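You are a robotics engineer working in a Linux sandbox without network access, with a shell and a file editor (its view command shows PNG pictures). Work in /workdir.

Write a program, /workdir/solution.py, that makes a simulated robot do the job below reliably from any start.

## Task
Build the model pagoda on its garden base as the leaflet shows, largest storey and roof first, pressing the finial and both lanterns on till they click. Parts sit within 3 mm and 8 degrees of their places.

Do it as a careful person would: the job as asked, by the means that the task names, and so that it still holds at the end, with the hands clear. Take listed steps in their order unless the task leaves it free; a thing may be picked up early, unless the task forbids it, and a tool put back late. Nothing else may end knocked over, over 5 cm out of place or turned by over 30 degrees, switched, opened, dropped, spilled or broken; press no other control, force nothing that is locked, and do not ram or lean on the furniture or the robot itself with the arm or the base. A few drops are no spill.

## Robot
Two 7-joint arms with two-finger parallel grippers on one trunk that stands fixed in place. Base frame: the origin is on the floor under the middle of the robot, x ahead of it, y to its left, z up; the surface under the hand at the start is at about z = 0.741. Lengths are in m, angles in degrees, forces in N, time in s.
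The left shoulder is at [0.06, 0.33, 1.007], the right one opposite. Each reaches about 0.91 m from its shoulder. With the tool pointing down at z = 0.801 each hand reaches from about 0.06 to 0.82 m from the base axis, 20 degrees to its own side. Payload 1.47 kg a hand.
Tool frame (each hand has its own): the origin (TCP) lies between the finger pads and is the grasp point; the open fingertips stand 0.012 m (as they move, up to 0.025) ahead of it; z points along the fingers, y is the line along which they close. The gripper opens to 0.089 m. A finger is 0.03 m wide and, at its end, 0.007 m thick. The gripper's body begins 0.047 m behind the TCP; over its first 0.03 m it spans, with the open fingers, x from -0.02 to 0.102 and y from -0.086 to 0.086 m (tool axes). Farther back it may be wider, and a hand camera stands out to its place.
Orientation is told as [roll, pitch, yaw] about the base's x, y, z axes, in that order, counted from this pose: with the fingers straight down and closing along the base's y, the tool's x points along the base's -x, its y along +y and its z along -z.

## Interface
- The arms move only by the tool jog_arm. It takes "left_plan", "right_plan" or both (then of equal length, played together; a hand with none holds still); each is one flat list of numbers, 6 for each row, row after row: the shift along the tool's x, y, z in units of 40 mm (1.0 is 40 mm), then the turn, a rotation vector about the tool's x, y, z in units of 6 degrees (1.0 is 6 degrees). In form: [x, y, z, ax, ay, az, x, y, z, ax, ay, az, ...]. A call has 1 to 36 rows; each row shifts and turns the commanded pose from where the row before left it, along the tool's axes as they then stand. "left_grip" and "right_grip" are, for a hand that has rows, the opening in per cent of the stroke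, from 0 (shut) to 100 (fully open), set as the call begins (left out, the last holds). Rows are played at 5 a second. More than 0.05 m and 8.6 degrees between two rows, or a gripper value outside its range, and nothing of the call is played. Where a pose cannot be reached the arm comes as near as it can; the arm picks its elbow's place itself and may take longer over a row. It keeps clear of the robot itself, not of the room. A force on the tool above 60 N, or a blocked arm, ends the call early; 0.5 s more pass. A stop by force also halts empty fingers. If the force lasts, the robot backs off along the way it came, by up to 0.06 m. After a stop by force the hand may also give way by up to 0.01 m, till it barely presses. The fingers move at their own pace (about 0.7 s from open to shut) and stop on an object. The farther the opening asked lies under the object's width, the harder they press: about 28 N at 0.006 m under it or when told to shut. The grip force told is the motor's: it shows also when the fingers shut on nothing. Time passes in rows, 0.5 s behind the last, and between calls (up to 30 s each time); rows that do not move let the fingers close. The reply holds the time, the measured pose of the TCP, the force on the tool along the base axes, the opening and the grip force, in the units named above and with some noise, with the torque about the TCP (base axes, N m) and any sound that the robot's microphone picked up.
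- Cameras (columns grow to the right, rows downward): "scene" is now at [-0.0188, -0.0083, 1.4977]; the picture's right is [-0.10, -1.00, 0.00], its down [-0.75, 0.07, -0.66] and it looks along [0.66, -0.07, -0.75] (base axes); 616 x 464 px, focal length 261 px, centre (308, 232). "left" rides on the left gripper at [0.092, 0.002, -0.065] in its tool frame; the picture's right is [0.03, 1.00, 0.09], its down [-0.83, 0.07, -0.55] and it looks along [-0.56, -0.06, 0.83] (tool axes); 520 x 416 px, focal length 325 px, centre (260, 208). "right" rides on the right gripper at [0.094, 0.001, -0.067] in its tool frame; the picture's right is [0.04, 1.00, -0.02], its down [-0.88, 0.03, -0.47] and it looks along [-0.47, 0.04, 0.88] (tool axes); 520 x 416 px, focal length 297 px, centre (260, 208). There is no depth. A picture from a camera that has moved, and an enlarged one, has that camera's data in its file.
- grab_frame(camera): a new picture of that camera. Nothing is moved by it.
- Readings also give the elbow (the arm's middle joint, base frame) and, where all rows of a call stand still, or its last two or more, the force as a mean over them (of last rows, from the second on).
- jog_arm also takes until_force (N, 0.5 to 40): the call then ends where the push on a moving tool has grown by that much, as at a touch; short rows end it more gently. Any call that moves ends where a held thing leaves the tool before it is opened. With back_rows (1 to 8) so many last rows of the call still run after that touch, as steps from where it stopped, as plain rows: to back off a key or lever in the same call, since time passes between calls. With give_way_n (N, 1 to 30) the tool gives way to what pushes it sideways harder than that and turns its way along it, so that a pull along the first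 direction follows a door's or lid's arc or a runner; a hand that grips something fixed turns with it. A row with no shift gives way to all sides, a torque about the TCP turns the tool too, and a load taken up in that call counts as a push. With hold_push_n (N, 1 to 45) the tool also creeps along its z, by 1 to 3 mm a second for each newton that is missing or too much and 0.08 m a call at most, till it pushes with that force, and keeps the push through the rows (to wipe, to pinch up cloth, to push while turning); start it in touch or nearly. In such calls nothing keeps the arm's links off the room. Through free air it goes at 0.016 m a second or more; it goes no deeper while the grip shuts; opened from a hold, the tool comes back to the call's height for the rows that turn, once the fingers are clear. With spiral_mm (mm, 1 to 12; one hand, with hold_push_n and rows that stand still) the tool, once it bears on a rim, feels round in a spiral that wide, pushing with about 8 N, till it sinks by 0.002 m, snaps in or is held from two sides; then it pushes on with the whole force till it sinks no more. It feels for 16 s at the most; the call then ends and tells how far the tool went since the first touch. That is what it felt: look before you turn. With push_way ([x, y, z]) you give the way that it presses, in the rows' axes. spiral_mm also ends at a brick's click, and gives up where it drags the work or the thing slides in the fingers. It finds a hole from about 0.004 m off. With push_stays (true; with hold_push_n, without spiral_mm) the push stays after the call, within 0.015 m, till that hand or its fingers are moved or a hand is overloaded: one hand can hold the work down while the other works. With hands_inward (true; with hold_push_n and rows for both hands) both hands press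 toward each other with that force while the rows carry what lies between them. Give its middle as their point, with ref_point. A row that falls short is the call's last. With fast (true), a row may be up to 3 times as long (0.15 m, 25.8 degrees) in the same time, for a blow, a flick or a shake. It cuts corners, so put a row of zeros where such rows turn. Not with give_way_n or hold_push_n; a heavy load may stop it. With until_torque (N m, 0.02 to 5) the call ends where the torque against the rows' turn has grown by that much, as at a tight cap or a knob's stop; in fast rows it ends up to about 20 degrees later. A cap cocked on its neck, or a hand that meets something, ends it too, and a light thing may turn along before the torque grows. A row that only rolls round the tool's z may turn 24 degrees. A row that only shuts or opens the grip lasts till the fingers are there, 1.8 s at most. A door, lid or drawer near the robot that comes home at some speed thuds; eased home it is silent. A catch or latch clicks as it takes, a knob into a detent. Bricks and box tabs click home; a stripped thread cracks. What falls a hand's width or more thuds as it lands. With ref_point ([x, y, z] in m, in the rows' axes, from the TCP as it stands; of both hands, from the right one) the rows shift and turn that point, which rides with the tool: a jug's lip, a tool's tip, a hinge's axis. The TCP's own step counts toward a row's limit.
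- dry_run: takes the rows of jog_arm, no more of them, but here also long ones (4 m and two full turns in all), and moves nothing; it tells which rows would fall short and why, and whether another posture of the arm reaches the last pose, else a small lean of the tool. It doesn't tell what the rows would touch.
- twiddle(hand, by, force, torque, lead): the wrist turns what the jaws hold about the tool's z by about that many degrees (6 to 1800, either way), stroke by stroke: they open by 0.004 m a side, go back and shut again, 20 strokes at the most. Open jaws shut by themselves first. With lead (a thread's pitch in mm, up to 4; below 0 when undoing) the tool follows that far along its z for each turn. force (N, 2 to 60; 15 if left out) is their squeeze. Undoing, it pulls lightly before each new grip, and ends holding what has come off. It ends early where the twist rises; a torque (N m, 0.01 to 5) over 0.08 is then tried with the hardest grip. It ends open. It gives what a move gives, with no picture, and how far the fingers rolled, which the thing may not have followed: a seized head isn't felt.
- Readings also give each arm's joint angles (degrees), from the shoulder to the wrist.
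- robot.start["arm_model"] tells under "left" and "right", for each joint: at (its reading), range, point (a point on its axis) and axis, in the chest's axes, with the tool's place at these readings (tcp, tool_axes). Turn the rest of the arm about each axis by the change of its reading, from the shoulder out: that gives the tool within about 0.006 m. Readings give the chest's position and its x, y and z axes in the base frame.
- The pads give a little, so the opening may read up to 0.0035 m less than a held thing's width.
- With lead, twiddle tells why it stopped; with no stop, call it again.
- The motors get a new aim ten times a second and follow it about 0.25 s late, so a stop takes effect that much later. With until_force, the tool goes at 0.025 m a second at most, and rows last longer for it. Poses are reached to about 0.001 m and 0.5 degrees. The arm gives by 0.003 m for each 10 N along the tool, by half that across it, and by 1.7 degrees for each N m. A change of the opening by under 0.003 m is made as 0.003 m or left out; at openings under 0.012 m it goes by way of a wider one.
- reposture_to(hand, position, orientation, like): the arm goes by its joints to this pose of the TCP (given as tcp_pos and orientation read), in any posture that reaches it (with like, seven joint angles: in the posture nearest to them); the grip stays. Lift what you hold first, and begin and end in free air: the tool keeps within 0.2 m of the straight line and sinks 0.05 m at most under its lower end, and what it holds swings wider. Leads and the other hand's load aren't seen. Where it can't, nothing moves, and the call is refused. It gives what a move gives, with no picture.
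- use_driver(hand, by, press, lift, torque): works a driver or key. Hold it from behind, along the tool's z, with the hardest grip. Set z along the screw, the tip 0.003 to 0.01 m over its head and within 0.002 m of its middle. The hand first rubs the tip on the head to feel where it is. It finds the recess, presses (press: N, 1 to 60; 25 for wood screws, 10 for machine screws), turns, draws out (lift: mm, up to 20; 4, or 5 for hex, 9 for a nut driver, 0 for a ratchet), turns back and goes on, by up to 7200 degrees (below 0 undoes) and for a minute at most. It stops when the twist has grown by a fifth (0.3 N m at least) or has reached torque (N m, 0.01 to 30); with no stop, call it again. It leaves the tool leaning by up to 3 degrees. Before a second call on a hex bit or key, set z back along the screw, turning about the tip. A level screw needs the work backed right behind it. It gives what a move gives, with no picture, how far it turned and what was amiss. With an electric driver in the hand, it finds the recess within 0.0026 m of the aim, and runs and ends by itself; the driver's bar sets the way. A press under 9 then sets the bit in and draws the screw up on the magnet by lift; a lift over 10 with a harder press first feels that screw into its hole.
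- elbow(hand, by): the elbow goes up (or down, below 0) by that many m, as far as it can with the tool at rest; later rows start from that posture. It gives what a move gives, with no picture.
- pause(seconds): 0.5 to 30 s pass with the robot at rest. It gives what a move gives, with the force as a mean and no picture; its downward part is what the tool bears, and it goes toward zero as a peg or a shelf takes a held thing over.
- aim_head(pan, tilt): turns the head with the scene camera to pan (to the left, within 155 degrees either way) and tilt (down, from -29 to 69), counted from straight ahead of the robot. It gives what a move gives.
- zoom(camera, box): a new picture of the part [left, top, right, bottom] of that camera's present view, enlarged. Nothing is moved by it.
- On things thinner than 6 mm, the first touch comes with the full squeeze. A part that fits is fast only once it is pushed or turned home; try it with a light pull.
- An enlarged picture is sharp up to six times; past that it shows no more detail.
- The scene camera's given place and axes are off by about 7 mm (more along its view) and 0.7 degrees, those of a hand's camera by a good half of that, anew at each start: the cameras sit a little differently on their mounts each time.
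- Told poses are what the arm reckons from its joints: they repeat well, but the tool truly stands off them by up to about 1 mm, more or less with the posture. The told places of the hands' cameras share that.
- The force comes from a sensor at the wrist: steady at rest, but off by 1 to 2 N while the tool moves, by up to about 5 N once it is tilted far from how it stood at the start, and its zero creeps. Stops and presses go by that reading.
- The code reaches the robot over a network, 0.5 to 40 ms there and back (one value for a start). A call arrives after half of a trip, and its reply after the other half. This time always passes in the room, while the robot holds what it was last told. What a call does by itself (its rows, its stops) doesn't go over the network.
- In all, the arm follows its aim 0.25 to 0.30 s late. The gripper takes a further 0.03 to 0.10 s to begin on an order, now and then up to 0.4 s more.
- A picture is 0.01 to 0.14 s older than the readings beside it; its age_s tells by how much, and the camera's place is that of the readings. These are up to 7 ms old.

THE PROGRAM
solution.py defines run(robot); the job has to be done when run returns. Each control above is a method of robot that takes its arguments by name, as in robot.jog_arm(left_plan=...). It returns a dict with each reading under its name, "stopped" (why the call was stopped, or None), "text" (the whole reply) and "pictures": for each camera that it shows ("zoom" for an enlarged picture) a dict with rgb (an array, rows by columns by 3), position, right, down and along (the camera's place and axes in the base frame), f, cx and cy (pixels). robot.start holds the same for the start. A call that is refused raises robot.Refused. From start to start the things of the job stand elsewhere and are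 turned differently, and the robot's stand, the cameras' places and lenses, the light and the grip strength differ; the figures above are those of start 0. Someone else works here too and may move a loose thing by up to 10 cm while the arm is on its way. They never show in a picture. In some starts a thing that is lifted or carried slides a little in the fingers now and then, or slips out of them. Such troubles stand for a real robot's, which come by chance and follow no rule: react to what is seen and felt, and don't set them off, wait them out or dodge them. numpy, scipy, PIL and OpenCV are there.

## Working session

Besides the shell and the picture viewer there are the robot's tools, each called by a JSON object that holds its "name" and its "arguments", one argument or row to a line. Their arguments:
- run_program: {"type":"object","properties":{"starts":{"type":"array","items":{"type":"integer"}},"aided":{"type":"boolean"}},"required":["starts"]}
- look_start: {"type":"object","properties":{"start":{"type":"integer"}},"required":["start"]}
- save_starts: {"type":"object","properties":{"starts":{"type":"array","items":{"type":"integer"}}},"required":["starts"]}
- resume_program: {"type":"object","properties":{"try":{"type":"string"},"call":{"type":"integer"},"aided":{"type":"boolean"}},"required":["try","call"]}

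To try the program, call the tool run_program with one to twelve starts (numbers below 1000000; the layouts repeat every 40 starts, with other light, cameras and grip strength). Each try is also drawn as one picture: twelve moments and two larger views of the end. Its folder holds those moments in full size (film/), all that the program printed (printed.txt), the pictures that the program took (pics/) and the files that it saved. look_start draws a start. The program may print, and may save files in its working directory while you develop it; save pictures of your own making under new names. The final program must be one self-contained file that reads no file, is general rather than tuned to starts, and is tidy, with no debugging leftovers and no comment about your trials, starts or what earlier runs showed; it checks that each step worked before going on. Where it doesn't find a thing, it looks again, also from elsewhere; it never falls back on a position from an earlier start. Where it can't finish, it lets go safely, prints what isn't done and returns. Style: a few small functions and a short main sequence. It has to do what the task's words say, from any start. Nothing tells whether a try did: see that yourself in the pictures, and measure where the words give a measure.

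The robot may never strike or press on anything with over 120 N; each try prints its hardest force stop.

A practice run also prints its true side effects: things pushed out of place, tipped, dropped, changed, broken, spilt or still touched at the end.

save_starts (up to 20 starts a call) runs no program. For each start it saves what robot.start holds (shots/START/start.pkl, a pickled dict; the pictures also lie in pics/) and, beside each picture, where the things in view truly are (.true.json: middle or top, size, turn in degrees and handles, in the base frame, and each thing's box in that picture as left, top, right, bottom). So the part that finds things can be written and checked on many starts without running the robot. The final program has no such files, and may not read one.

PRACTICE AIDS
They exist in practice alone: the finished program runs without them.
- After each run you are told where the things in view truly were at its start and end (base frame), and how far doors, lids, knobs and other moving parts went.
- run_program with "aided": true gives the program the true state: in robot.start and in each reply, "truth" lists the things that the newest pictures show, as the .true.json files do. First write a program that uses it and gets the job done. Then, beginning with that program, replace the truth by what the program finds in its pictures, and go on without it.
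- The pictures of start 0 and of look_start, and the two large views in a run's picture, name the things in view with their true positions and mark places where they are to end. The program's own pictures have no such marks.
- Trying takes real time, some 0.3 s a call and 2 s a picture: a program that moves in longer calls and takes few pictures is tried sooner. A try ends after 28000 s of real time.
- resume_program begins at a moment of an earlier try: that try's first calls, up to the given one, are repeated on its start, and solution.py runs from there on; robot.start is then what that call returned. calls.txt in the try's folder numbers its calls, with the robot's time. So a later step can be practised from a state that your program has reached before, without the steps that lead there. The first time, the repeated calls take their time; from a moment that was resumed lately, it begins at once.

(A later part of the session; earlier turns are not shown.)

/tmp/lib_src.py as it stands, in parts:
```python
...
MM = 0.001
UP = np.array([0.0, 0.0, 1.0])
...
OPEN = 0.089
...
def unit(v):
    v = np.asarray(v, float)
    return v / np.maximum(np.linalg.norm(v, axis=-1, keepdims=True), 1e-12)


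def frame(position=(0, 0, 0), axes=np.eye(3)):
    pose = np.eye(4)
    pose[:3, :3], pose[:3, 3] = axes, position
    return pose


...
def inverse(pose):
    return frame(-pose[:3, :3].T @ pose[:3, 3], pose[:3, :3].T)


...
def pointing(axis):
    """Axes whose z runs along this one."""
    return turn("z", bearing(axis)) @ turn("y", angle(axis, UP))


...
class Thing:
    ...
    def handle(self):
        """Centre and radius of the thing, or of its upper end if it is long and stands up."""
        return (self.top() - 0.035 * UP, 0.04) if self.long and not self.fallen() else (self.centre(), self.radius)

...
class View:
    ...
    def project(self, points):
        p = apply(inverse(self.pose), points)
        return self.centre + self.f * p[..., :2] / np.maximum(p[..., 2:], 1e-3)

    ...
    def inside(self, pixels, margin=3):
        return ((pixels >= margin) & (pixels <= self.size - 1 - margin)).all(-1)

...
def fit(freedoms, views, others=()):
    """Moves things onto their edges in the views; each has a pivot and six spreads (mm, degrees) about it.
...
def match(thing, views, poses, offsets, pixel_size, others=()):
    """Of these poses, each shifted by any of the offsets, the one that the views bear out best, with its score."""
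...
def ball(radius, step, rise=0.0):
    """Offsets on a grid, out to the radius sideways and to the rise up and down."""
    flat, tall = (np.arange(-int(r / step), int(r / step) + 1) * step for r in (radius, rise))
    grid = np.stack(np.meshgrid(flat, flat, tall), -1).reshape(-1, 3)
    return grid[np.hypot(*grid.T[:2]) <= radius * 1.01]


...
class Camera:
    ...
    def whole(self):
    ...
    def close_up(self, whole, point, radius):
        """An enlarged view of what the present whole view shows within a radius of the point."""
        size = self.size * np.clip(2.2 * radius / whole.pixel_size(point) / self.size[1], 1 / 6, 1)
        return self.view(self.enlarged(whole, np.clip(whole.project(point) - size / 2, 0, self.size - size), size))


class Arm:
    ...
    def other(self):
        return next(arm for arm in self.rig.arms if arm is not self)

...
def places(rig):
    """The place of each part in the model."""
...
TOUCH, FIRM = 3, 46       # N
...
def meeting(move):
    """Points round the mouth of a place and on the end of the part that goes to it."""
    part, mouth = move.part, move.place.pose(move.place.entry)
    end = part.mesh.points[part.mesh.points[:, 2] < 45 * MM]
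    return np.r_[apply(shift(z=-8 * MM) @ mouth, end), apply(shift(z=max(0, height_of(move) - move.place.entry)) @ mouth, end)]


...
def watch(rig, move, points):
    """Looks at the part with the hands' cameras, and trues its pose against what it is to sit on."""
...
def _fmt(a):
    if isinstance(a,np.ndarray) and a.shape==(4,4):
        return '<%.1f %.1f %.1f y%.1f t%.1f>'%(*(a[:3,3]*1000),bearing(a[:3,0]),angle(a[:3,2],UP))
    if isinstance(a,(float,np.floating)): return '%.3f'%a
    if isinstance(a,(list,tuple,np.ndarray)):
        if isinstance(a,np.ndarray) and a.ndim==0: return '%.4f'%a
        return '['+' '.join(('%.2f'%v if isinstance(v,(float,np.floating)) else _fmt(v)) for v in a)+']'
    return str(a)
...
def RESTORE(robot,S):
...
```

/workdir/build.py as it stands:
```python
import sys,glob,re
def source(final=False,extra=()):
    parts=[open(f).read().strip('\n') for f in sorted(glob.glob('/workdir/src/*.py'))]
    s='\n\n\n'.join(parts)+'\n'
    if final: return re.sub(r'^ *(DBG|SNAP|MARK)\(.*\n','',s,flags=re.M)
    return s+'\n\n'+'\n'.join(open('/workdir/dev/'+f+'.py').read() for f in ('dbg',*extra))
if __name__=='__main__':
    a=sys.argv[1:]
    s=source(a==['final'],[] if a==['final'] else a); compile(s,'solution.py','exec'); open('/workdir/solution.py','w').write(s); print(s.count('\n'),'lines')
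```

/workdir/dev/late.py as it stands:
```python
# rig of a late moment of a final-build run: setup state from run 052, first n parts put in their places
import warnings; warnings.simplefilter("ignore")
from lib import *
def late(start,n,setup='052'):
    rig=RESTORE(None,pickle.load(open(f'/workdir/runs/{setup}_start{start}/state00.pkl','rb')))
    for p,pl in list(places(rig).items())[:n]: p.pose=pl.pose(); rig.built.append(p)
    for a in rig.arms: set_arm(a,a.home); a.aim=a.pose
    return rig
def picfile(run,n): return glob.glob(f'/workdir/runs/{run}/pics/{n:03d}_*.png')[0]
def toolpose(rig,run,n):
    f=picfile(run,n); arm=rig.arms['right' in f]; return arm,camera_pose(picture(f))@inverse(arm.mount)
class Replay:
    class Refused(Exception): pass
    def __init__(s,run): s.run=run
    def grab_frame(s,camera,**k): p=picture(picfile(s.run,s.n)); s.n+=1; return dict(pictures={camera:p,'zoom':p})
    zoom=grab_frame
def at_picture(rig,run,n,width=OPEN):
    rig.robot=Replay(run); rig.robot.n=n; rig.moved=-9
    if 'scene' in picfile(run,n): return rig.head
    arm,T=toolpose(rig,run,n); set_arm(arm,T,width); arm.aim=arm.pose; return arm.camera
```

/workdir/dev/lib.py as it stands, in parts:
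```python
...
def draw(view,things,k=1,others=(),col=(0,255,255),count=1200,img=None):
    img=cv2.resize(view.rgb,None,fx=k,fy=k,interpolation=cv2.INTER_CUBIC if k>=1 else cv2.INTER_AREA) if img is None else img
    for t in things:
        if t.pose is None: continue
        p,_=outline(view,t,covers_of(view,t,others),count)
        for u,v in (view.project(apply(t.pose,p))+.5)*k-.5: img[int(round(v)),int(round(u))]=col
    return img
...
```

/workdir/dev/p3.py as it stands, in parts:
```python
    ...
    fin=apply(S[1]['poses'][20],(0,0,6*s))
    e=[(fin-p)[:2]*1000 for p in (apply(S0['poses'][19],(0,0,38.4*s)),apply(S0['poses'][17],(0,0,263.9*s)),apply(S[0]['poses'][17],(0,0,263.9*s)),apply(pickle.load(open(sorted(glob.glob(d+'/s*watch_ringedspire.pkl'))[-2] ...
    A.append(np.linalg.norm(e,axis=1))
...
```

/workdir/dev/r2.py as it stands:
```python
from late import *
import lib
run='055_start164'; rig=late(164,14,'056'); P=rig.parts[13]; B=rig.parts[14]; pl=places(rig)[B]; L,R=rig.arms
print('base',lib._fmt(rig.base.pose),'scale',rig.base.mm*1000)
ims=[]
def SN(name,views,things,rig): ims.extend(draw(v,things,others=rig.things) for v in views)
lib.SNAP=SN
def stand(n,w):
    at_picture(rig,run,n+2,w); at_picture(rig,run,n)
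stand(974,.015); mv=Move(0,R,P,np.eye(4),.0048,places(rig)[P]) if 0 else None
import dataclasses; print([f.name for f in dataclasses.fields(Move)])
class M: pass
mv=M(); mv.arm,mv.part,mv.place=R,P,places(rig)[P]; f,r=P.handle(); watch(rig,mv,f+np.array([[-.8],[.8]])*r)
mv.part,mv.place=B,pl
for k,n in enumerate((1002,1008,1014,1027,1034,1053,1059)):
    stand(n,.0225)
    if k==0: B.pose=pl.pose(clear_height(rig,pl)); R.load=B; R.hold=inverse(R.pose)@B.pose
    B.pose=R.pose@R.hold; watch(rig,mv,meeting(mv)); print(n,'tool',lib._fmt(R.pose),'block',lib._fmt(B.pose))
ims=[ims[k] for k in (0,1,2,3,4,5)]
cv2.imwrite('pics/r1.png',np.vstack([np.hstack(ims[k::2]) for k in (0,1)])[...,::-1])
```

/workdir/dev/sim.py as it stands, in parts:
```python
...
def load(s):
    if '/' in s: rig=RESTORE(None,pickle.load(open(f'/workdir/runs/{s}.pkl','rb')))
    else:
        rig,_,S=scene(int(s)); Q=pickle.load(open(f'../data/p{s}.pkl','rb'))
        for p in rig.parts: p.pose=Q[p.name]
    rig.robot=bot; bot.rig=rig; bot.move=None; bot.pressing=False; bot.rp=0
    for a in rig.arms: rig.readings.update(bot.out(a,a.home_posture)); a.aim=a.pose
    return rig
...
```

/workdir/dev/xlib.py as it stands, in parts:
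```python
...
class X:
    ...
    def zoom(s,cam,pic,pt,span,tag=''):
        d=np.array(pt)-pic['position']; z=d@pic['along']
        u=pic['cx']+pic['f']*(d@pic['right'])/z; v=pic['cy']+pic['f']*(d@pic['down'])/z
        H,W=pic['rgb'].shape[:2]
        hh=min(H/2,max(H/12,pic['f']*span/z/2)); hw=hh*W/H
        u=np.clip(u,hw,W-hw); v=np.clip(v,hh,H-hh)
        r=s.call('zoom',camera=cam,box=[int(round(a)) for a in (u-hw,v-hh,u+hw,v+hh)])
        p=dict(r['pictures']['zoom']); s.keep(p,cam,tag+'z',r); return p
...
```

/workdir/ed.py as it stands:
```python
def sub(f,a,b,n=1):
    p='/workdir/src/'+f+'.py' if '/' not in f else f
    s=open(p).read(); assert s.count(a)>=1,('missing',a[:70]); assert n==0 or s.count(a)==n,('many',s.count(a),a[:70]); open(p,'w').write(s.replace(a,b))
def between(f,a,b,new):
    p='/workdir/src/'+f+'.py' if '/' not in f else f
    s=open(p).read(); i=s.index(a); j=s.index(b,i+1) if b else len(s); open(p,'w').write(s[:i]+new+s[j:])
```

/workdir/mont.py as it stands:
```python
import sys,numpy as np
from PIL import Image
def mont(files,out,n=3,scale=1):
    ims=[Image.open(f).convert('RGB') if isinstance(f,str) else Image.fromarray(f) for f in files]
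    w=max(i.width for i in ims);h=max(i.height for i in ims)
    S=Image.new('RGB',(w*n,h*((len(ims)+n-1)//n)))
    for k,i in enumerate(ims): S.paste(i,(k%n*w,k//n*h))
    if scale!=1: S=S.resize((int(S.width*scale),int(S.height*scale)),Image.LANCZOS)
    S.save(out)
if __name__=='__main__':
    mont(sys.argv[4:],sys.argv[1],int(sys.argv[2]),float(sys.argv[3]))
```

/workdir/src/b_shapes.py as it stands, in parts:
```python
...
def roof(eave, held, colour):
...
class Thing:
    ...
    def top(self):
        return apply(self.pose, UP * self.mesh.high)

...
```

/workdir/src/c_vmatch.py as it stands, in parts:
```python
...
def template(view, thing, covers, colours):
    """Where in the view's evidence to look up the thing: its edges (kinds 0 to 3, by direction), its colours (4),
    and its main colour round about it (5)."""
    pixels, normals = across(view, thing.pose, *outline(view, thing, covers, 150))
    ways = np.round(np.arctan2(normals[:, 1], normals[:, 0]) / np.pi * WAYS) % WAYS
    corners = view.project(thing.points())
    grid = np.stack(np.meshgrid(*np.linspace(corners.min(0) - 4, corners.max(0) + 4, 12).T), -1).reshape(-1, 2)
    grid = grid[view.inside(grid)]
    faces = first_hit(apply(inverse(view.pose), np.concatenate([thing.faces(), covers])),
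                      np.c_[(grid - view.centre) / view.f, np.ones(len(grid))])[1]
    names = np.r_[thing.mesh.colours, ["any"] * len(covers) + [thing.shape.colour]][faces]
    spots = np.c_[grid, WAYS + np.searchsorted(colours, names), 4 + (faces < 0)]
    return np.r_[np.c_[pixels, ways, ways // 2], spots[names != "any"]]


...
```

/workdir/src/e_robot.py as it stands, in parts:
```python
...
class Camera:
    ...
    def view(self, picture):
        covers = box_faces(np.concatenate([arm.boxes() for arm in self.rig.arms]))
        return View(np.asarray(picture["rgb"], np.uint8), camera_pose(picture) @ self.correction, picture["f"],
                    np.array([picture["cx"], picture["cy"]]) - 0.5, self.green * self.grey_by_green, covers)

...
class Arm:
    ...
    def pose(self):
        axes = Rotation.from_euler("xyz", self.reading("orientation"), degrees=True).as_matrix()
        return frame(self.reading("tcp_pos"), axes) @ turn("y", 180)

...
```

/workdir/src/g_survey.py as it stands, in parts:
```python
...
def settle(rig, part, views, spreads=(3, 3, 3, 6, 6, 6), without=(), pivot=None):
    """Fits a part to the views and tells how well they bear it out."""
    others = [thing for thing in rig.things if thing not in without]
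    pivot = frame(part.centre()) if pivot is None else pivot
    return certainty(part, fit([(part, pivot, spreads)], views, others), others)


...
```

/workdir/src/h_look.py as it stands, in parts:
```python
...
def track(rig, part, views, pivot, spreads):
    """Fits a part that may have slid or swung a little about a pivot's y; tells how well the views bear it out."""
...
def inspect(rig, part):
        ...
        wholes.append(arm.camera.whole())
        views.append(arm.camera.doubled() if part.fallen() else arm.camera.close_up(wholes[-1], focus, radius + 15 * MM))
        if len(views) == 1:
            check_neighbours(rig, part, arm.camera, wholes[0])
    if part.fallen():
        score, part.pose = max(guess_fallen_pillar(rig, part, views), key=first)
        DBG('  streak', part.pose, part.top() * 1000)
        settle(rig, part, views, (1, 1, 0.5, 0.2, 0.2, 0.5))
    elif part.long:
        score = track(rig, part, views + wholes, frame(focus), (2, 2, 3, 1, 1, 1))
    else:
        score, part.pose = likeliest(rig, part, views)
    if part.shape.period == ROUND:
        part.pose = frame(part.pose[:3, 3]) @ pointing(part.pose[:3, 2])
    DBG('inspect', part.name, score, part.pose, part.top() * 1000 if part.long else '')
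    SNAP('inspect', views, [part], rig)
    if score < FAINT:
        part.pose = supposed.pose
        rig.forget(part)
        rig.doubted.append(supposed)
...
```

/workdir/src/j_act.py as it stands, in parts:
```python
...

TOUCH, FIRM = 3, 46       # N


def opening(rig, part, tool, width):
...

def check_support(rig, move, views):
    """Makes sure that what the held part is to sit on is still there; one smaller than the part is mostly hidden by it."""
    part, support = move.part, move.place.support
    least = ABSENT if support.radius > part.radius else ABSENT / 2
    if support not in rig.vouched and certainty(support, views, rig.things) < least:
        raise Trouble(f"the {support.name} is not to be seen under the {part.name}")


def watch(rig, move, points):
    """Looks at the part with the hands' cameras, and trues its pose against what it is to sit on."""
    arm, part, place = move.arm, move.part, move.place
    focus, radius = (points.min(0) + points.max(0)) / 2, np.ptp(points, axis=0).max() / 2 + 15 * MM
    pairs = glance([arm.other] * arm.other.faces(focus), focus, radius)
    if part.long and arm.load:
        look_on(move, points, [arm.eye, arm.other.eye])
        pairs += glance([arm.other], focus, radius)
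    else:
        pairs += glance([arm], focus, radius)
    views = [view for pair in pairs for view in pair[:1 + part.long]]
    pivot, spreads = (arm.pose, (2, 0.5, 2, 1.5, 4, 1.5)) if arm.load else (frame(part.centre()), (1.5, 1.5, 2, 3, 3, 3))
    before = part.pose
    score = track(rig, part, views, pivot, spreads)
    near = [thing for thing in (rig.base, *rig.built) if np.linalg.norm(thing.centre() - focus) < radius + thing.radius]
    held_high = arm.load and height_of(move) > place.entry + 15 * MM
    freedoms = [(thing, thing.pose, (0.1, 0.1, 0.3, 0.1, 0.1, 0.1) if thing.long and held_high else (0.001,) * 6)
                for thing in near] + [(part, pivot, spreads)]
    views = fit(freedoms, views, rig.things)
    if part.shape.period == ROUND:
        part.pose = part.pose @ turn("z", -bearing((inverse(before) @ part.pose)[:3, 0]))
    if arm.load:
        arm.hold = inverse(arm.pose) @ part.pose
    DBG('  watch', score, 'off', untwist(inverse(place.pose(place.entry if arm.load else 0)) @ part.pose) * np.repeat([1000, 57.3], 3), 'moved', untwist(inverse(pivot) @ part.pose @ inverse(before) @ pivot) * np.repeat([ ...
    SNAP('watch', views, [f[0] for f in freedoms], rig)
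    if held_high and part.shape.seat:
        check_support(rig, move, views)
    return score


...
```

View /workdir/pics/r1.png

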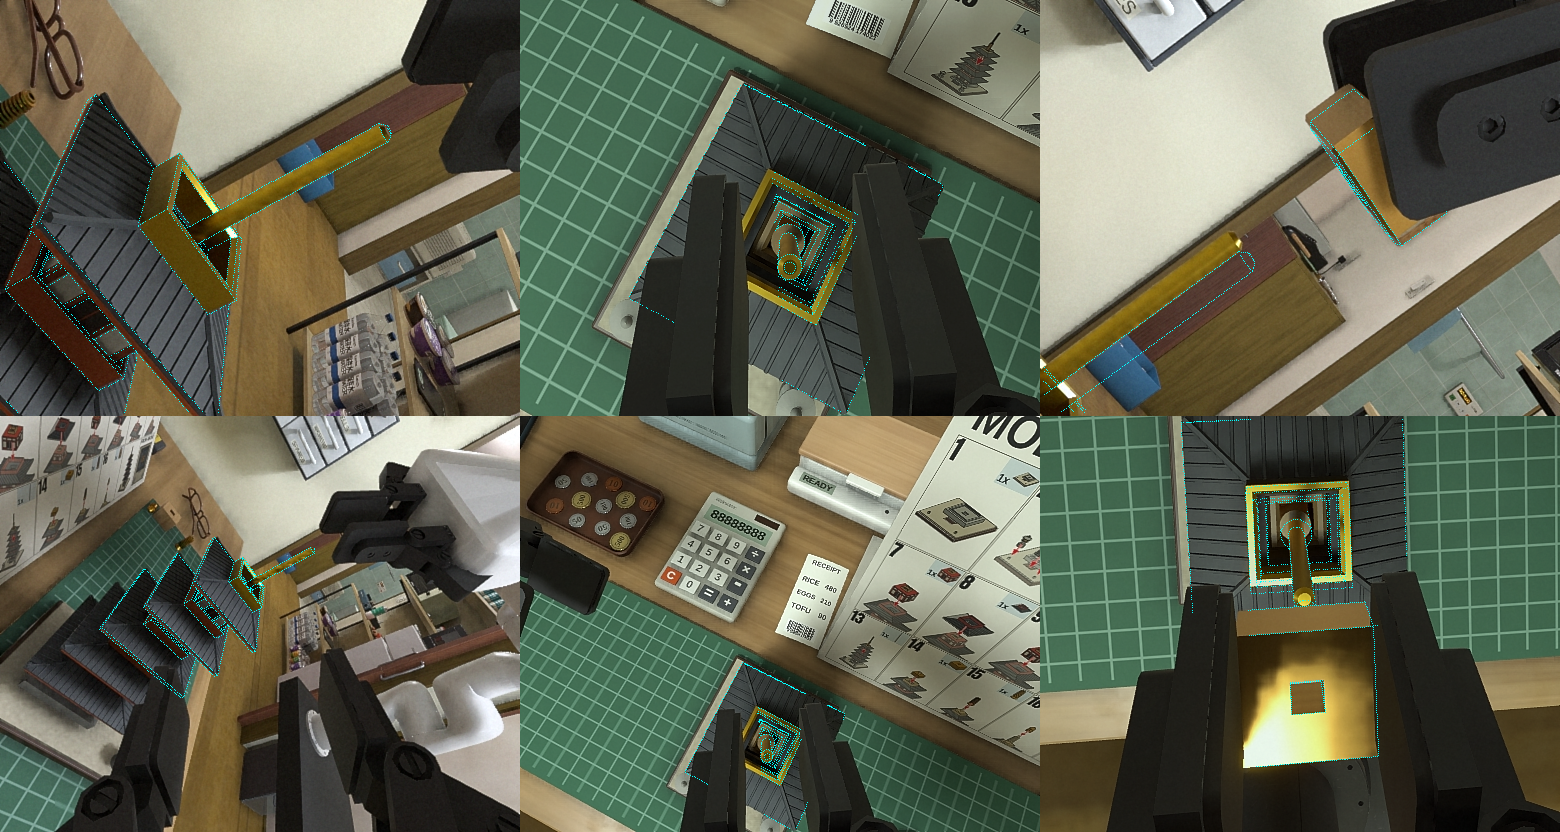

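```bash
cd /workdir && grep -n "long" src/b_shapes.py; cat > /tmp/e1.py <<'E'
from ed import *
sub('c_vmatch','''    grid = grid[view.inside(grid)]
''','''    grid = np.r_[grid, view.project(np.linspace(thing.pose[:3, 3], thing.top(), 30 * thing.long)[1:-1])]
    grid = grid[view.inside(grid)]
''',1)
sub('c_vmatch','''    and its main colour round about it (5)."""''','''    and its main colour round about it (5). A slender thing could slip through the grid, so its axis is sampled too."""''',1)
sub('j_act','''def check_support(rig''','''def anchor(rig, close, whole):
    """Trues a close-up's camera by the tower in the whole view: the pillar's thin tip gives too little to go by."""
    freedoms = [(thing, thing.pose, STILL) for thing in rig.built[-8:] if not thing.long]
    close.pose = fit(freedoms, fit(freedoms, [whole], rig.things), rig.things)[0].pose


def check_support(rig''',1)
sub('j_act','''    views = [view for pair in pairs for view in pair[:1 + part.long]]
''','''    if len(pairs) > 1 and place.guide and place.guide.long:
        anchor(rig, *pairs[0])
    views = [view for pair in pairs for view in pair[:1 + part.long]]
''',1)
sub('j_act','else (0.001,) * 6)','else STILL)',1)
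sub('j_act','''TOUCH, FIRM = 3, 46       # N
''','''TOUCH, FIRM = 3, 46       # N
STILL = (0.001,) * 6      # the spreads of a thing that a fit is not to move
''',1)
E
PYTHONPATH=. python3 /tmp/e1.py; (python3 dev/r1.py | grep -v "^   \|hue" | cut -c1-200; cp pics/r1.png pics/r1a.png; python3 dev/r2.py | cut -c1-200 | head -8); grep -n "def close_up" -B12 -A12 src/e_robot.py
```

```text
158:        self.long = bool(self.mesh.high[2] > 10 * self.mesh.high[1])
173:        return self.long and angle(self.pose[:3, 2], UP) > 8
176:        """Centre and radius of the thing, or of its upper end if it is long and stands up."""
177:        return (self.top() - 0.035 * UP, 0.04) if self.long and not self.fallen() else (self.centre(), self.radius)
pillar <610.8 -504.3 752.2 y0.1 t0.1> base <616.0 -124.0 752.2 y-6.3 t0.0>
905 0.434 [0.501 0.769 0.15 ] <610.8 -504.0 752.4 y0.1 t0.1>
969 0.393 [0.456 0.761 0.15 ] <611.2 -503.4 752.1 y0.1 t0.1>
1129 0.151 [0.199 0.59  0.15 ] <620.2 -494.0 752.3 y0.1 t0.2>
1393 0.171 [0.215 0.643 0.15 ] <614.8 -493.8 752.1 y0.1 t0.1>
1460 0.147 [0.197 0.568 0.15 ] <617.2 -503.8 752.3 y0.1 t0.1>
1521 0.2 [0.247 0.674 0.15 ] <612.6 -492.7 752.2 y0.1 t0.2>
(920, 927) 0.359 0.366 [0.415 0.797 0.159] <616.9 -126.3 992.9 y-7.2 t0.5>
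(983, 990) 0.351 0.352 [0.4   0.796 0.165] <618.9 -126.0 992.8 y-6.1 t0.7>
(1144, 1151) 0.201 0.198 [0.223 0.801 0.16 ] <617.9 -126.6 993.4 y-6.0 t0.8>
base <683.9 -8.8 748.2 y1.3 t0.0> scale 1.0027059191197802
['cost', 'part', 'arm', 'tool', 'width', 'place', 'push', 'onward']
   3   watch 0.467 off [-0.31 0.87 1.10 0.04 -0.00 -0.00] moved [-0.33 0.76 1.10 0.04 -0.00 -0.00] support [0.33 0.40 0.33 0.50 0.45] tip [683.87 -8.79 961.91]
   4   watch 0.529 off [-3.09 1.16 25.26 -0.04 0.21 0.28] moved [-2.99 -1.35 -0.13 0.06 -0.21 -0.27] support [0.42 0.46] tip [683.65 -7.97 1027.39]
1002 tool <683.6 -8.7 1083.1 y1.7 t160.2> block <680.5 -6.9 1051.5 y1.6 t0.2>
   5   watch 0.504 off [-3.09 -0.48 4.69 -0.14 -0.03 0.27] moved [0.27 -0.31 0.01 -0.08 0.21 -0.03] support [0.35 0.38] tip [683.65 -7.97 1027.39]
1008 tool <683.3 -10.6 1062.4 y1.7 t160.1> block <680.6 -8.5 1030.9 y1.6 t0.1>
   7   watch 0.505 off [-4.36 -0.59 4.43 -0.17 -0.03 0.26] moved [0.01 0.10 -0.12 -0.02 0.02 0.00] support [0.38 0.43] tip [683.65 -7.97 1027.39]
74-        picture = self.rig.call("grab_frame", camera=self.name)["pictures"][self.name]
75-        rgb = np.asarray(picture["rgb"])[::4, ::4]
76-        if greenish(rgb).mean() > 0.03:
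77-            self.green = np.median(rgb[greenish(rgb)], 0) + 1
78-        return self.view(picture)
79-
80-    def doubled(self):
81-        """The whole view, put together from four enlarged quarters."""
82-        whole, half = self.whole(), self.size / 2
83-        rows = [[self.enlarged(whole, half * (u, v), half) for u in (0, 1)] for v in (0, 1)]
84-        return self.view({**rows[0][0], "rgb": np.vstack([np.hstack([p["rgb"] for p in row]) for row in rows])})
85-
86:    def close_up(self, whole, point, radius):
87-        """An enlarged view of what the present whole view shows within a radius of the point."""
88-        size = self.size * np.clip(2.2 * radius / whole.pixel_size(point) / self.size[1], 1 / 6, 1)
89-        return self.view(self.enlarged(whole, np.clip(whole.project(point) - size / 2, 0, self.size - size), size))
90-
91-
92-class Arm:
93-    def __init__(self, rig, hand):
94-        self.rig, self.hand, self.camera = rig, hand, Camera(rig, hand)
95-        chest = frame(rig.readings["chest position"], np.array(rig.readings["chest axes"]).T)
96-        self.kinematics = Kinematics(rig.readings["arm_model"][hand], chest)
97-        self.side = np.sign(self.kinematics.points[0, 1])
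98-        self.home = frame(self.kinematics.points[0] + (0.3, 0.07 * self.side, 0.1)) @ attitude(0)
```

View /workdir/pics/r1.png

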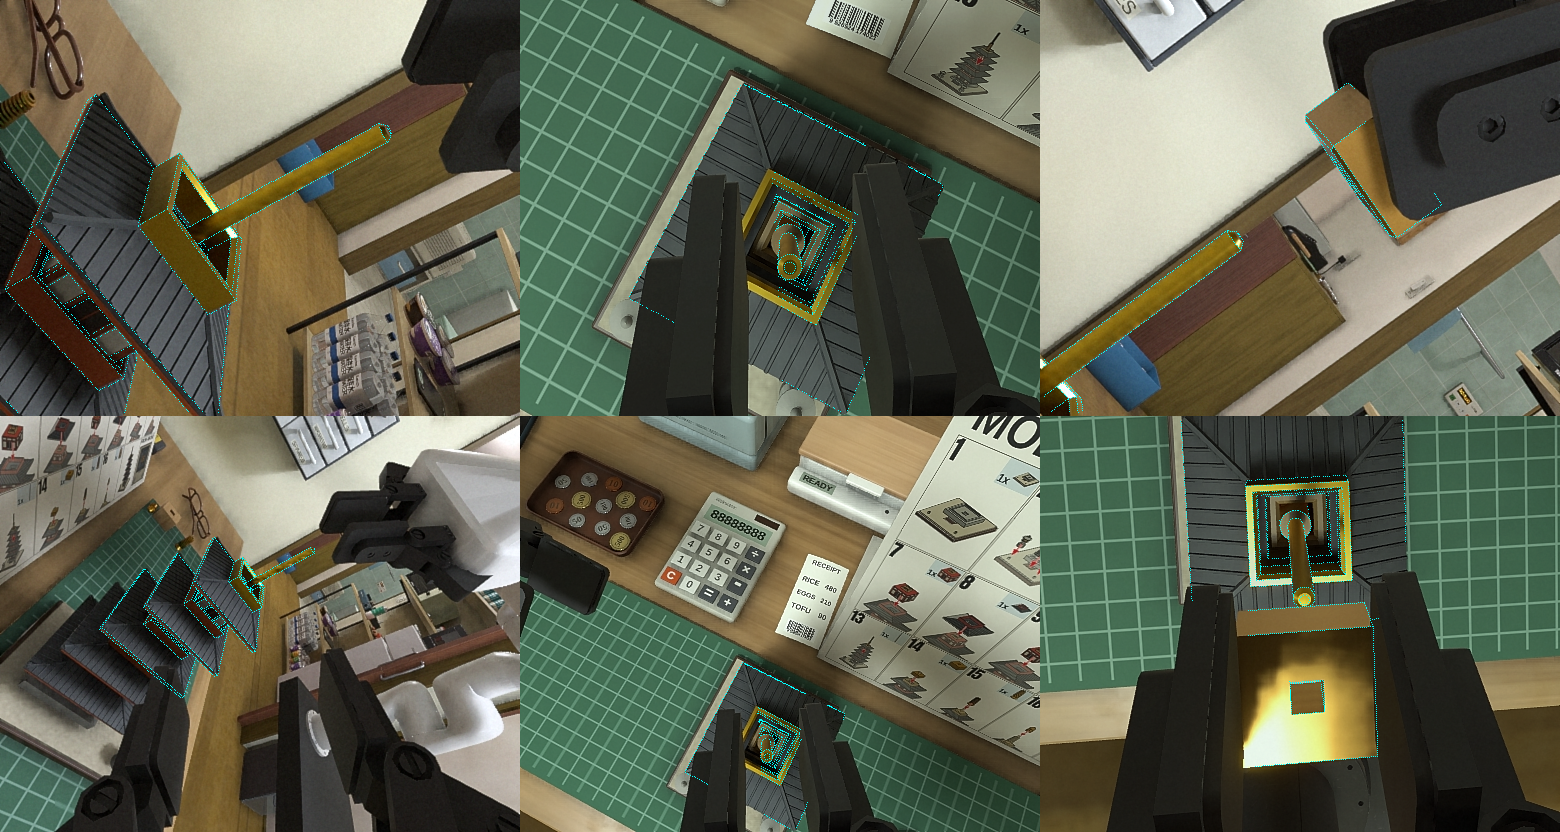

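```bash
cd /workdir && cat > dev/r3.py <<'E'
from late import *
import lib,os,re
from multiprocessing import Pool
cv2.setNumThreads(1)
lib.DBG=lambda *a:None
real=lib.anchor
class M: pass
def one(run):
    out=[]; Z={}
    for f in glob.glob(f'runs/{run}/pics/*zoom.json'):
        j=json.load(open(f)); Z[int(os.path.basename(f).split('_')[0])]=(j['f'],j['cx']-.5,j['cy']-.5)
    for name,k in (('spireblock',14),('ringedspire',15),('finial',16)):
        for f in sorted(glob.glob(f'runs/{run}/s*_watch_{name}.pkl'))[:2]:
            D=pickle.load(open(f,'rb'))
            if len(D['views'])!=2: continue
            v,w=D['views']; n=min(Z,key=lambda n:np.abs(np.subtract(Z[n],(v['f'],*v['centre']))).sum()+np.abs(np.subtract(Z.get(n+2,0),(w['f'],*w['centre']))).sum())-1; res=[]
            for mode,err in ((0,0),(1,0),(1,.004)):
                try: rig=RESTORE(None,D['state'])
                except Exception: return out
                rig.robot=Replay(run); rig.robot.n=n; rig.moved=-9; lib.anchor=real if mode else lambda *a:None
                arm=rig.arms['left' in picfile(run,n)]; B=rig.parts[k]; mv=M(); mv.arm,mv.part,mv.place=arm,B,places(rig)[B]; arm.load=B; arm.hold=inverse(arm.pose)@B.pose
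                c=arm.other.camera; c.correction=c.correction@frame(inverse(v['pose'])[:3,:3]@unit(np.cross(v['pose'][:3,2],UP))*err)
                s=watch(rig,mv,meeting(mv)); res.append(np.r_[(B.pose[:3,3]-mv.place.guide.top())[:2]*1000,s])
            out.append((run,name[:6],np.linalg.norm((res[1]-res[0])[:2]),np.linalg.norm((res[2]-res[0])[:2]),res[1][2]-res[0][2]))
    return out
runs=sorted({f.split('/')[1] for f in glob.glob('runs/*/s*_watch_finial.pkl') if glob.glob(os.path.dirname(f)+'/pics/100_*.png')})[-16:]
print(runs)
with Pool(os.cpu_count()) as p: A=[r for o in p.map(one,runs,1) for r in o]
X=np.array([a[2:] for a in A]); print(len(A),np.percentile(X,[0,50,90,100],axis=0))
for a in A:
    if max(a[2:4])>.6: print(a[:2],np.array(a[2:]))
E
nproc; time OMP_NUM_THREADS=1 OPENBLAS_NUM_THREADS=1 timeout 400 python3 dev/r3.py
```

```text
2
['029_start1', '029_start2', '029_start5', '033_start15', '033_start17', '033_start21', '033_start22', '033_start24', '036_start20', '038_start11', '038_start36', '038_start9', '045_start59', '046_start49', '046_start53', '047_start86']multiprocessing.pool.RemoteTraceback: 
"""
Traceback (most recent call last):
  File "/workdir/dev/r3.py", line 21, in one
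    arm=rig.arms['left' in picfile(run,n)]; B=rig.parts[k]; mv=M(); mv.arm,mv.part,mv.place=arm,B,places(rig)[B]; arm.load=B; arm.hold=inverse(arm.pose)@B.pose
                           ~~~~~~~^^^^^^^
  File "/workdir/dev/late.py", line 9, in picfile
    def picfile(run,n): return glob.glob(f'/workdir/runs/{run}/pics/{n:03d}_*.png')[0]
                               ~~~~~~~~~~~~~~~~~~~~~~~~~~~~~~~~~~~~~~~~~~~~~~~~~~~~^^^
IndexError: list index out of range
"""

The above exception was the direct cause of the following exception:

Traceback (most recent call last):
  File "/workdir/dev/r3.py", line 28, in <module>
    with Pool(os.cpu_count()) as p: A=[r for o in p.map(one,runs,1) for r in o]
                                                  ~~~~~^^^^^^^^^^^^
IndexError: list index out of range

real	2m40.956s
user	4m50.219s
sys	0m7.445s
```

```bash
cd /workdir && cat > dev/r4.py <<'E'
from late import *
import lib
run='055_start173'; rig=late(173,13,'056'); P=rig.parts[13]; pl=places(rig)[P]; origin=P.pose; ims=[]
def two(n,focus,r,w=OPEN):
    cam=at_picture(rig,run,n,w); whole=cam.whole(); return cam.close_up(whole,focus,r),whole
for a,b,h in ((948,956,969),(1011,1021,0),(1111,1117,1129),(1187,1196,0),(1372,1380,1393),(1439,1447,1460)):
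    P.pose=origin; A,B=two(a,*P.handle(),.02),two(b,*P.handle(),.02); views=[A[0],B[0],A[1],B[1]]
    s=track(rig,P,views,frame(P.handle()[0]),(2,2,3,1,1,1)); print(a,round(s,3),lib._fmt(P.pose),P.top()*1000)
    if a in (1011,1187,1372): ims+=[draw(v,[P,rig.holder],others=rig.things) for v in views]
    if h: v=two(h,*P.handle(),w=0.015); print('  hover',round(settle(rig,P,v[:1],(1.5,1.5,1,.1,.1,.3)),3))
cv2.imwrite('pics/r1.png',np.vstack([np.hstack([cv2.resize(i,(390,312),interpolation=cv2.INTER_AREA) for i in ims[k:k+4]]) for k in (0,4,8)])[...,::-1])
E
python3 dev/r4.py; grep -n "holder" src/g_survey.py src/h_look.py src/i_plan.py src/i_rescue.py src/f_setup.py| cut -c1-190
```

```text
948 0.476 <610.4 -503.1 752.2 y-0.1 t0.3> [ 611.429 -503.909 1008.868]
  hover 0.416
1011 0.238 <610.3 -502.7 751.5 y-0.0 t0.3> [ 611.073 -501.562 1008.185]
   4   jumped [0.13 0.31]
1111 0.31 <610.5 -505.8 749.1 y-0.1 t3.3> [ 596.33  -500.932 1005.402]
  hover 0.11
   5   jumped [0.11 0.26]
1187 0.262 <611.0 -503.2 745.4 y-0.0 t3.8> [ 594.161 -500.55  1001.562]
1372 0.231 <608.8 -503.7 752.4 y0.0 t0.9> [ 610.737 -500.26  1009.086]
  hover 0.133
1439 0.203 <608.8 -503.3 755.8 y0.1 t0.9> [ 610.858 -499.722 1012.506]
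  hover 0.173
src/g_survey.py:127:    feet = rig.holder.pose[:3, 3] + ball(0.14, 1.5 * MM)
src/g_survey.py:226:    solid = [thing.pose @ thing.boxes for thing in (rig.mat, rig.leaflet, rig.holder, rig.base, *lower)]
src/i_rescue.py:189:    how to draw it along toward the open desk beyond the holder."""
src/i_rescue.py:198:    along = 0.12 * np.sign(part.pose[:3, 2] @ (rig.holder.pose - rig.base.pose)[:3, 3])
src/f_setup.py:125:    rig.holder = Thing("holder", holder(), scale, pose @ shift(36.3 * scale * MM, -388.3 * scale * MM))
src/f_setup.py:128:    rig.things = [rig.desk, rig.mat, rig.holder, rig.base, *rig.parts, rig.leaflet]
```

View /workdir/pics/r1.png

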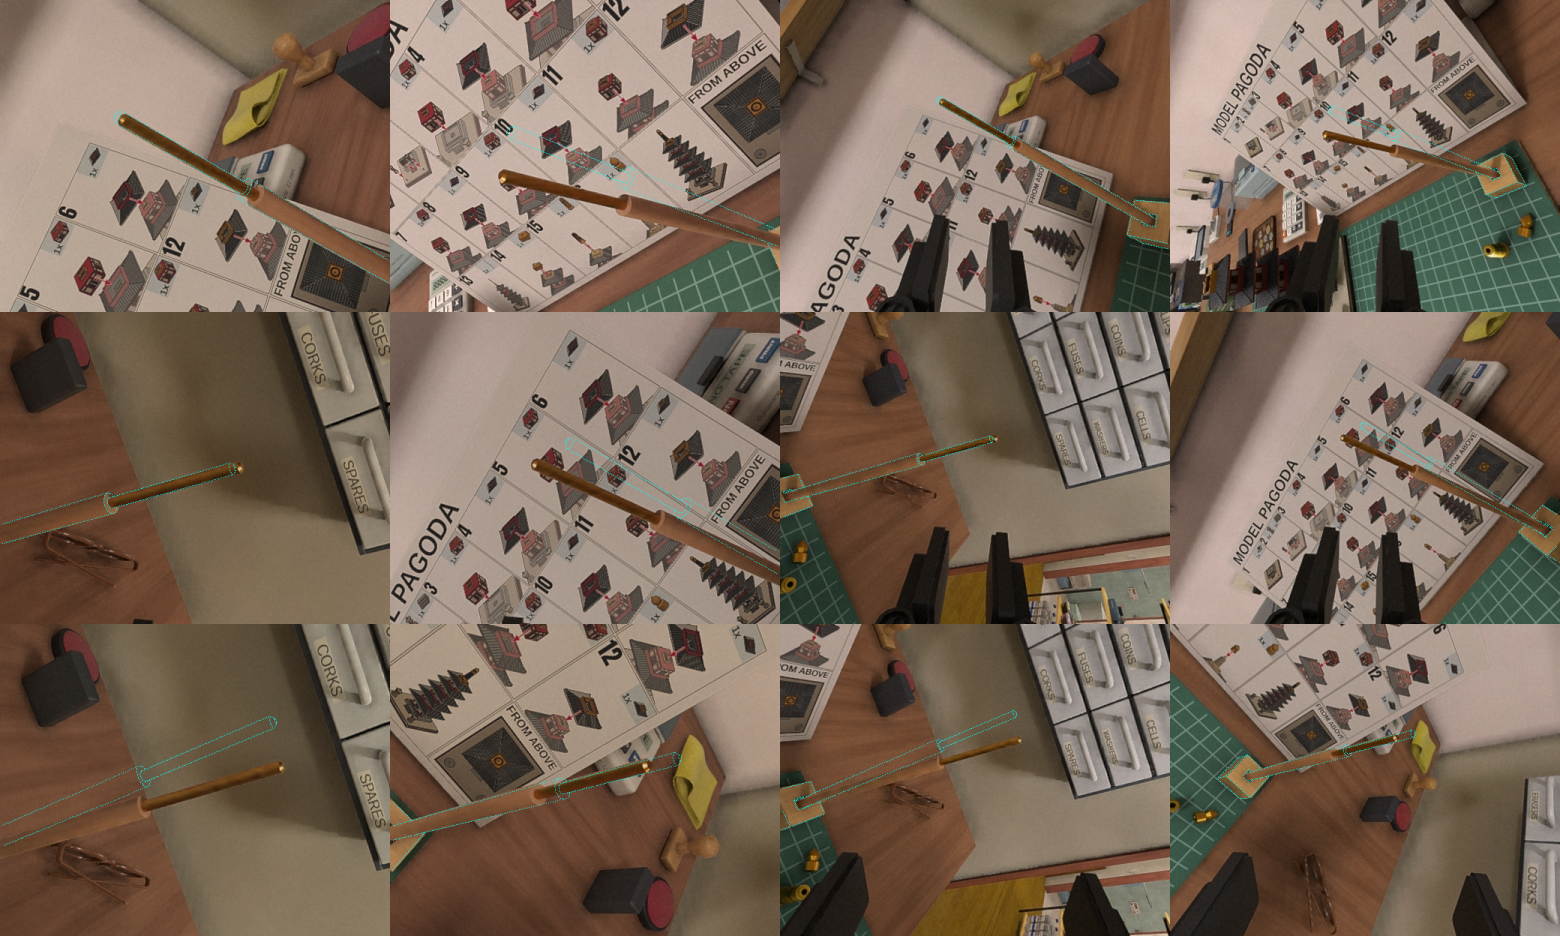

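```bash
cd /workdir && cat > /tmp/e2.py <<'E'
from ed import *
sub('h_look','''    elif part.long:
''','''    elif part.long:
        leans = [frame(part.pose[:3, 3]) @ pointing(unit(UP + lean)) for lean in ball(0.11, 0.02)]
        part.pose = match(part, views + wholes, [part.pose, *leans], ball(3 * MM, MM), MM, rig.things)[1]
''',1)
E
PYTHONPATH=. python3 /tmp/e2.py; sed -i 's/((948,956,969),/((891,898,905),(948,956,969),/' dev/r4.py; python3 dev/r4.py
python3 - <<'E'
s=open('/workdir/dev/r3.py').read()
s=s.replace("runs=sorted(","def safe(run):\n    try: return one(run)\n    except Exception as e: print(run,repr(e)); return []\nruns=sorted(").replace("p.map(one","p.map(safe").replace("[-16:]","[-12:]").replace(".pkl'))[:2]",".pkl'))[:1]")
open('/workdir/dev/r3.py','w').write(s)
E
time OMP_NUM_THREADS=1 OPENBLAS_NUM_THREADS=1 timeout 400 python3 dev/r3.py
```

```text
891 0.504 <610.2 -503.7 752.4 y0.3 t0.2> [ 610.527 -504.379 1009.073]
  hover 0.445
948 0.476 <610.4 -503.1 752.2 y-0.1 t0.3> [ 611.429 -503.909 1008.868]
  hover 0.416
1011 0.238 <610.3 -502.7 751.5 y-0.0 t0.3> [ 611.073 -501.562 1008.185]
   5   jumped [0.13 0.31]
1111 0.31 <610.5 -505.8 749.1 y-0.1 t3.3> [ 596.33  -500.932 1005.402]
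  hover 0.11
   7   jumped [0.11 0.26]
1187 0.262 <611.0 -503.2 745.4 y-0.0 t3.8> [ 594.161 -500.55  1001.562]
1372 0.231 <608.8 -503.7 752.4 y0.0 t0.9> [ 610.737 -500.26  1009.086]
  hover 0.133
1439 0.203 <608.8 -503.3 755.8 y0.1 t0.9> [ 610.858 -499.722 1012.506]
  hover 0.173
['033_start17', '033_start21', '033_start22', '033_start24', '036_start20', '038_start11', '038_start36', '038_start9', '045_start59', '046_start49', '046_start53', '047_start86']
36 [[ 0.003  0.008 -0.02 ]
 [ 0.032  0.054  0.002]
 [ 0.152  1.254  0.013]
 [ 0.62   8.991  0.021]]
('033_start17', 'finial') [0.62  0.02  0.002]
('033_start22', 'ringed') [ 0.01   0.887 -0.005]
('033_start24', 'finial') [0.006 8.991 0.001]
('036_start20', 'ringed') [0.029 3.517 0.002]
('038_start36', 'spireb') [0.019 4.316 0.   ]
('046_start49', 'ringed') [0.022 1.622 0.004]
real	0m59.605s
user	1m53.274s
sys	0m2.988s
```

```bash
cd /workdir && cat > /tmp/e3.py <<'E'
from ed import *
sub('j_act','''    freedoms = [(thing, thing.pose, STILL) for thing in rig.built[-8:] if not thing.long]
    close.pose = fit(freedoms, fit(freedoms, [whole], rig.things), rig.things)[0].pose
''','''    roofs = [part for part in rig.built if part.shape.colour == "slate"][-3:]
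    offsets = ball(8 * MM, MM) @ whole.pose[:3, :3].T
    seen = match(roofs[-1], [whole], [roofs[-1].pose], offsets, MM, rig.things)[1]
    whole.pose = roofs[-1].pose @ inverse(seen) @ whole.pose
    close.pose = fit([(roof, roof.pose, STILL) for roof in roofs], [whole], rig.things)[0].pose
''',1)
s=open('/workdir/dev/r4.py').read()
s=s.replace("    s=track(","    P.pose=match(P,views,[P.pose]+[frame(P.pose[:3,3])@pointing(unit(UP+l)) for l in ball(.11,.02)],ball(3*MM,MM),MM,rig.things)[1]\n    s=track(")
open('/workdir/dev/r4.py','w').write(s)
E
PYTHONPATH=. python3 /tmp/e3.py; grep -n '"slate"\|def roof' src/b_shapes.py | cut -c1-170;  python3 dev/r4.py; cp pics/r1.png pics/r4.png; python3 dev/r2.py | grep watch | cut -c1-200 | head -4; OMP_NUM_THREADS=1 OPENBLAS_NUM_THREADS=1 timeout 400 python3 dev/r3.py
```

```text
43:def roof(eave, held, colour):
47:    colours = ["stone", "any", "slate"] + [colour] * 4 + ["slate", "any"]
48:    return Shape([lathe(profile, colours)], tiers((eave, 8), ((eave + rim) / 2, 11.2), (rim, 20.15)), "slate", 90,
891 0.504 <610.2 -503.7 752.3 y0.2 t0.2> [ 610.529 -504.45  1009.024]
  hover 0.452
948 0.477 <610.4 -503.1 752.2 y-0.1 t0.3> [ 611.441 -503.928 1008.862]
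  hover 0.419
1011 0.483 <611.4 -503.0 752.6 y146.6 t3.8> [ 597.05  -493.749 1008.719]
1111 0.517 <610.4 -503.9 752.6 y146.3 t3.7> [ 597.174 -493.967 1008.756]
  hover 0.445
1187 0.537 <610.3 -504.8 752.7 y134.8 t5.1> [ 595.564 -487.443 1008.391]
1372 0.454 <609.9 -504.5 752.3 y135.2 t4.8> [ 595.699 -488.436 1008.14 ]
  hover 0.426
1439 0.508 <609.9 -504.6 752.5 y135.2 t4.6> [ 596.573 -489.013 1008.357]
  hover 0.45
   3   watch 0.467 off [-0.31 0.87 1.10 0.04 -0.00 -0.00] moved [-0.33 0.76 1.10 0.04 -0.00 -0.00] support [0.33 0.40 0.33 0.50 0.45] tip [683.87 -8.79 961.91]
   3   watch 0.400 off [-7.93 1.48 24.92 0.67 0.33 0.20] moved [-7.66 -1.27 -1.44 0.70 -0.33 0.04] support [0.40 0.45] tip [683.59 -8.03 1027.30]
   4   watch 0.369 off [-2.97 -0.15 4.47 -0.04 -0.15 0.17] moved [4.88 -0.64 1.47 -0.67 0.44 -0.22] support [0.27 0.22] tip [683.59 -8.03 1027.30]
   5   watch 0.361 off [-4.19 -0.20 4.66 -0.40 -0.01 0.31] moved [0.29 -0.14 -0.51 -0.28 -0.12 -0.25] support [0.35 0.42] tip [683.59 -8.03 1027.30]
['033_start17', '033_start21', '033_start22', '033_start24', '036_start20', '038_start11', '038_start36', '038_start9', '045_start59', '046_start49', '046_start53', '047_start86']
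36 [[ 0.005  0.002 -0.014]
 [ 0.028  0.025  0.001]
 [ 0.081  0.082  0.015]
 [ 0.222  0.275  0.025]]
```

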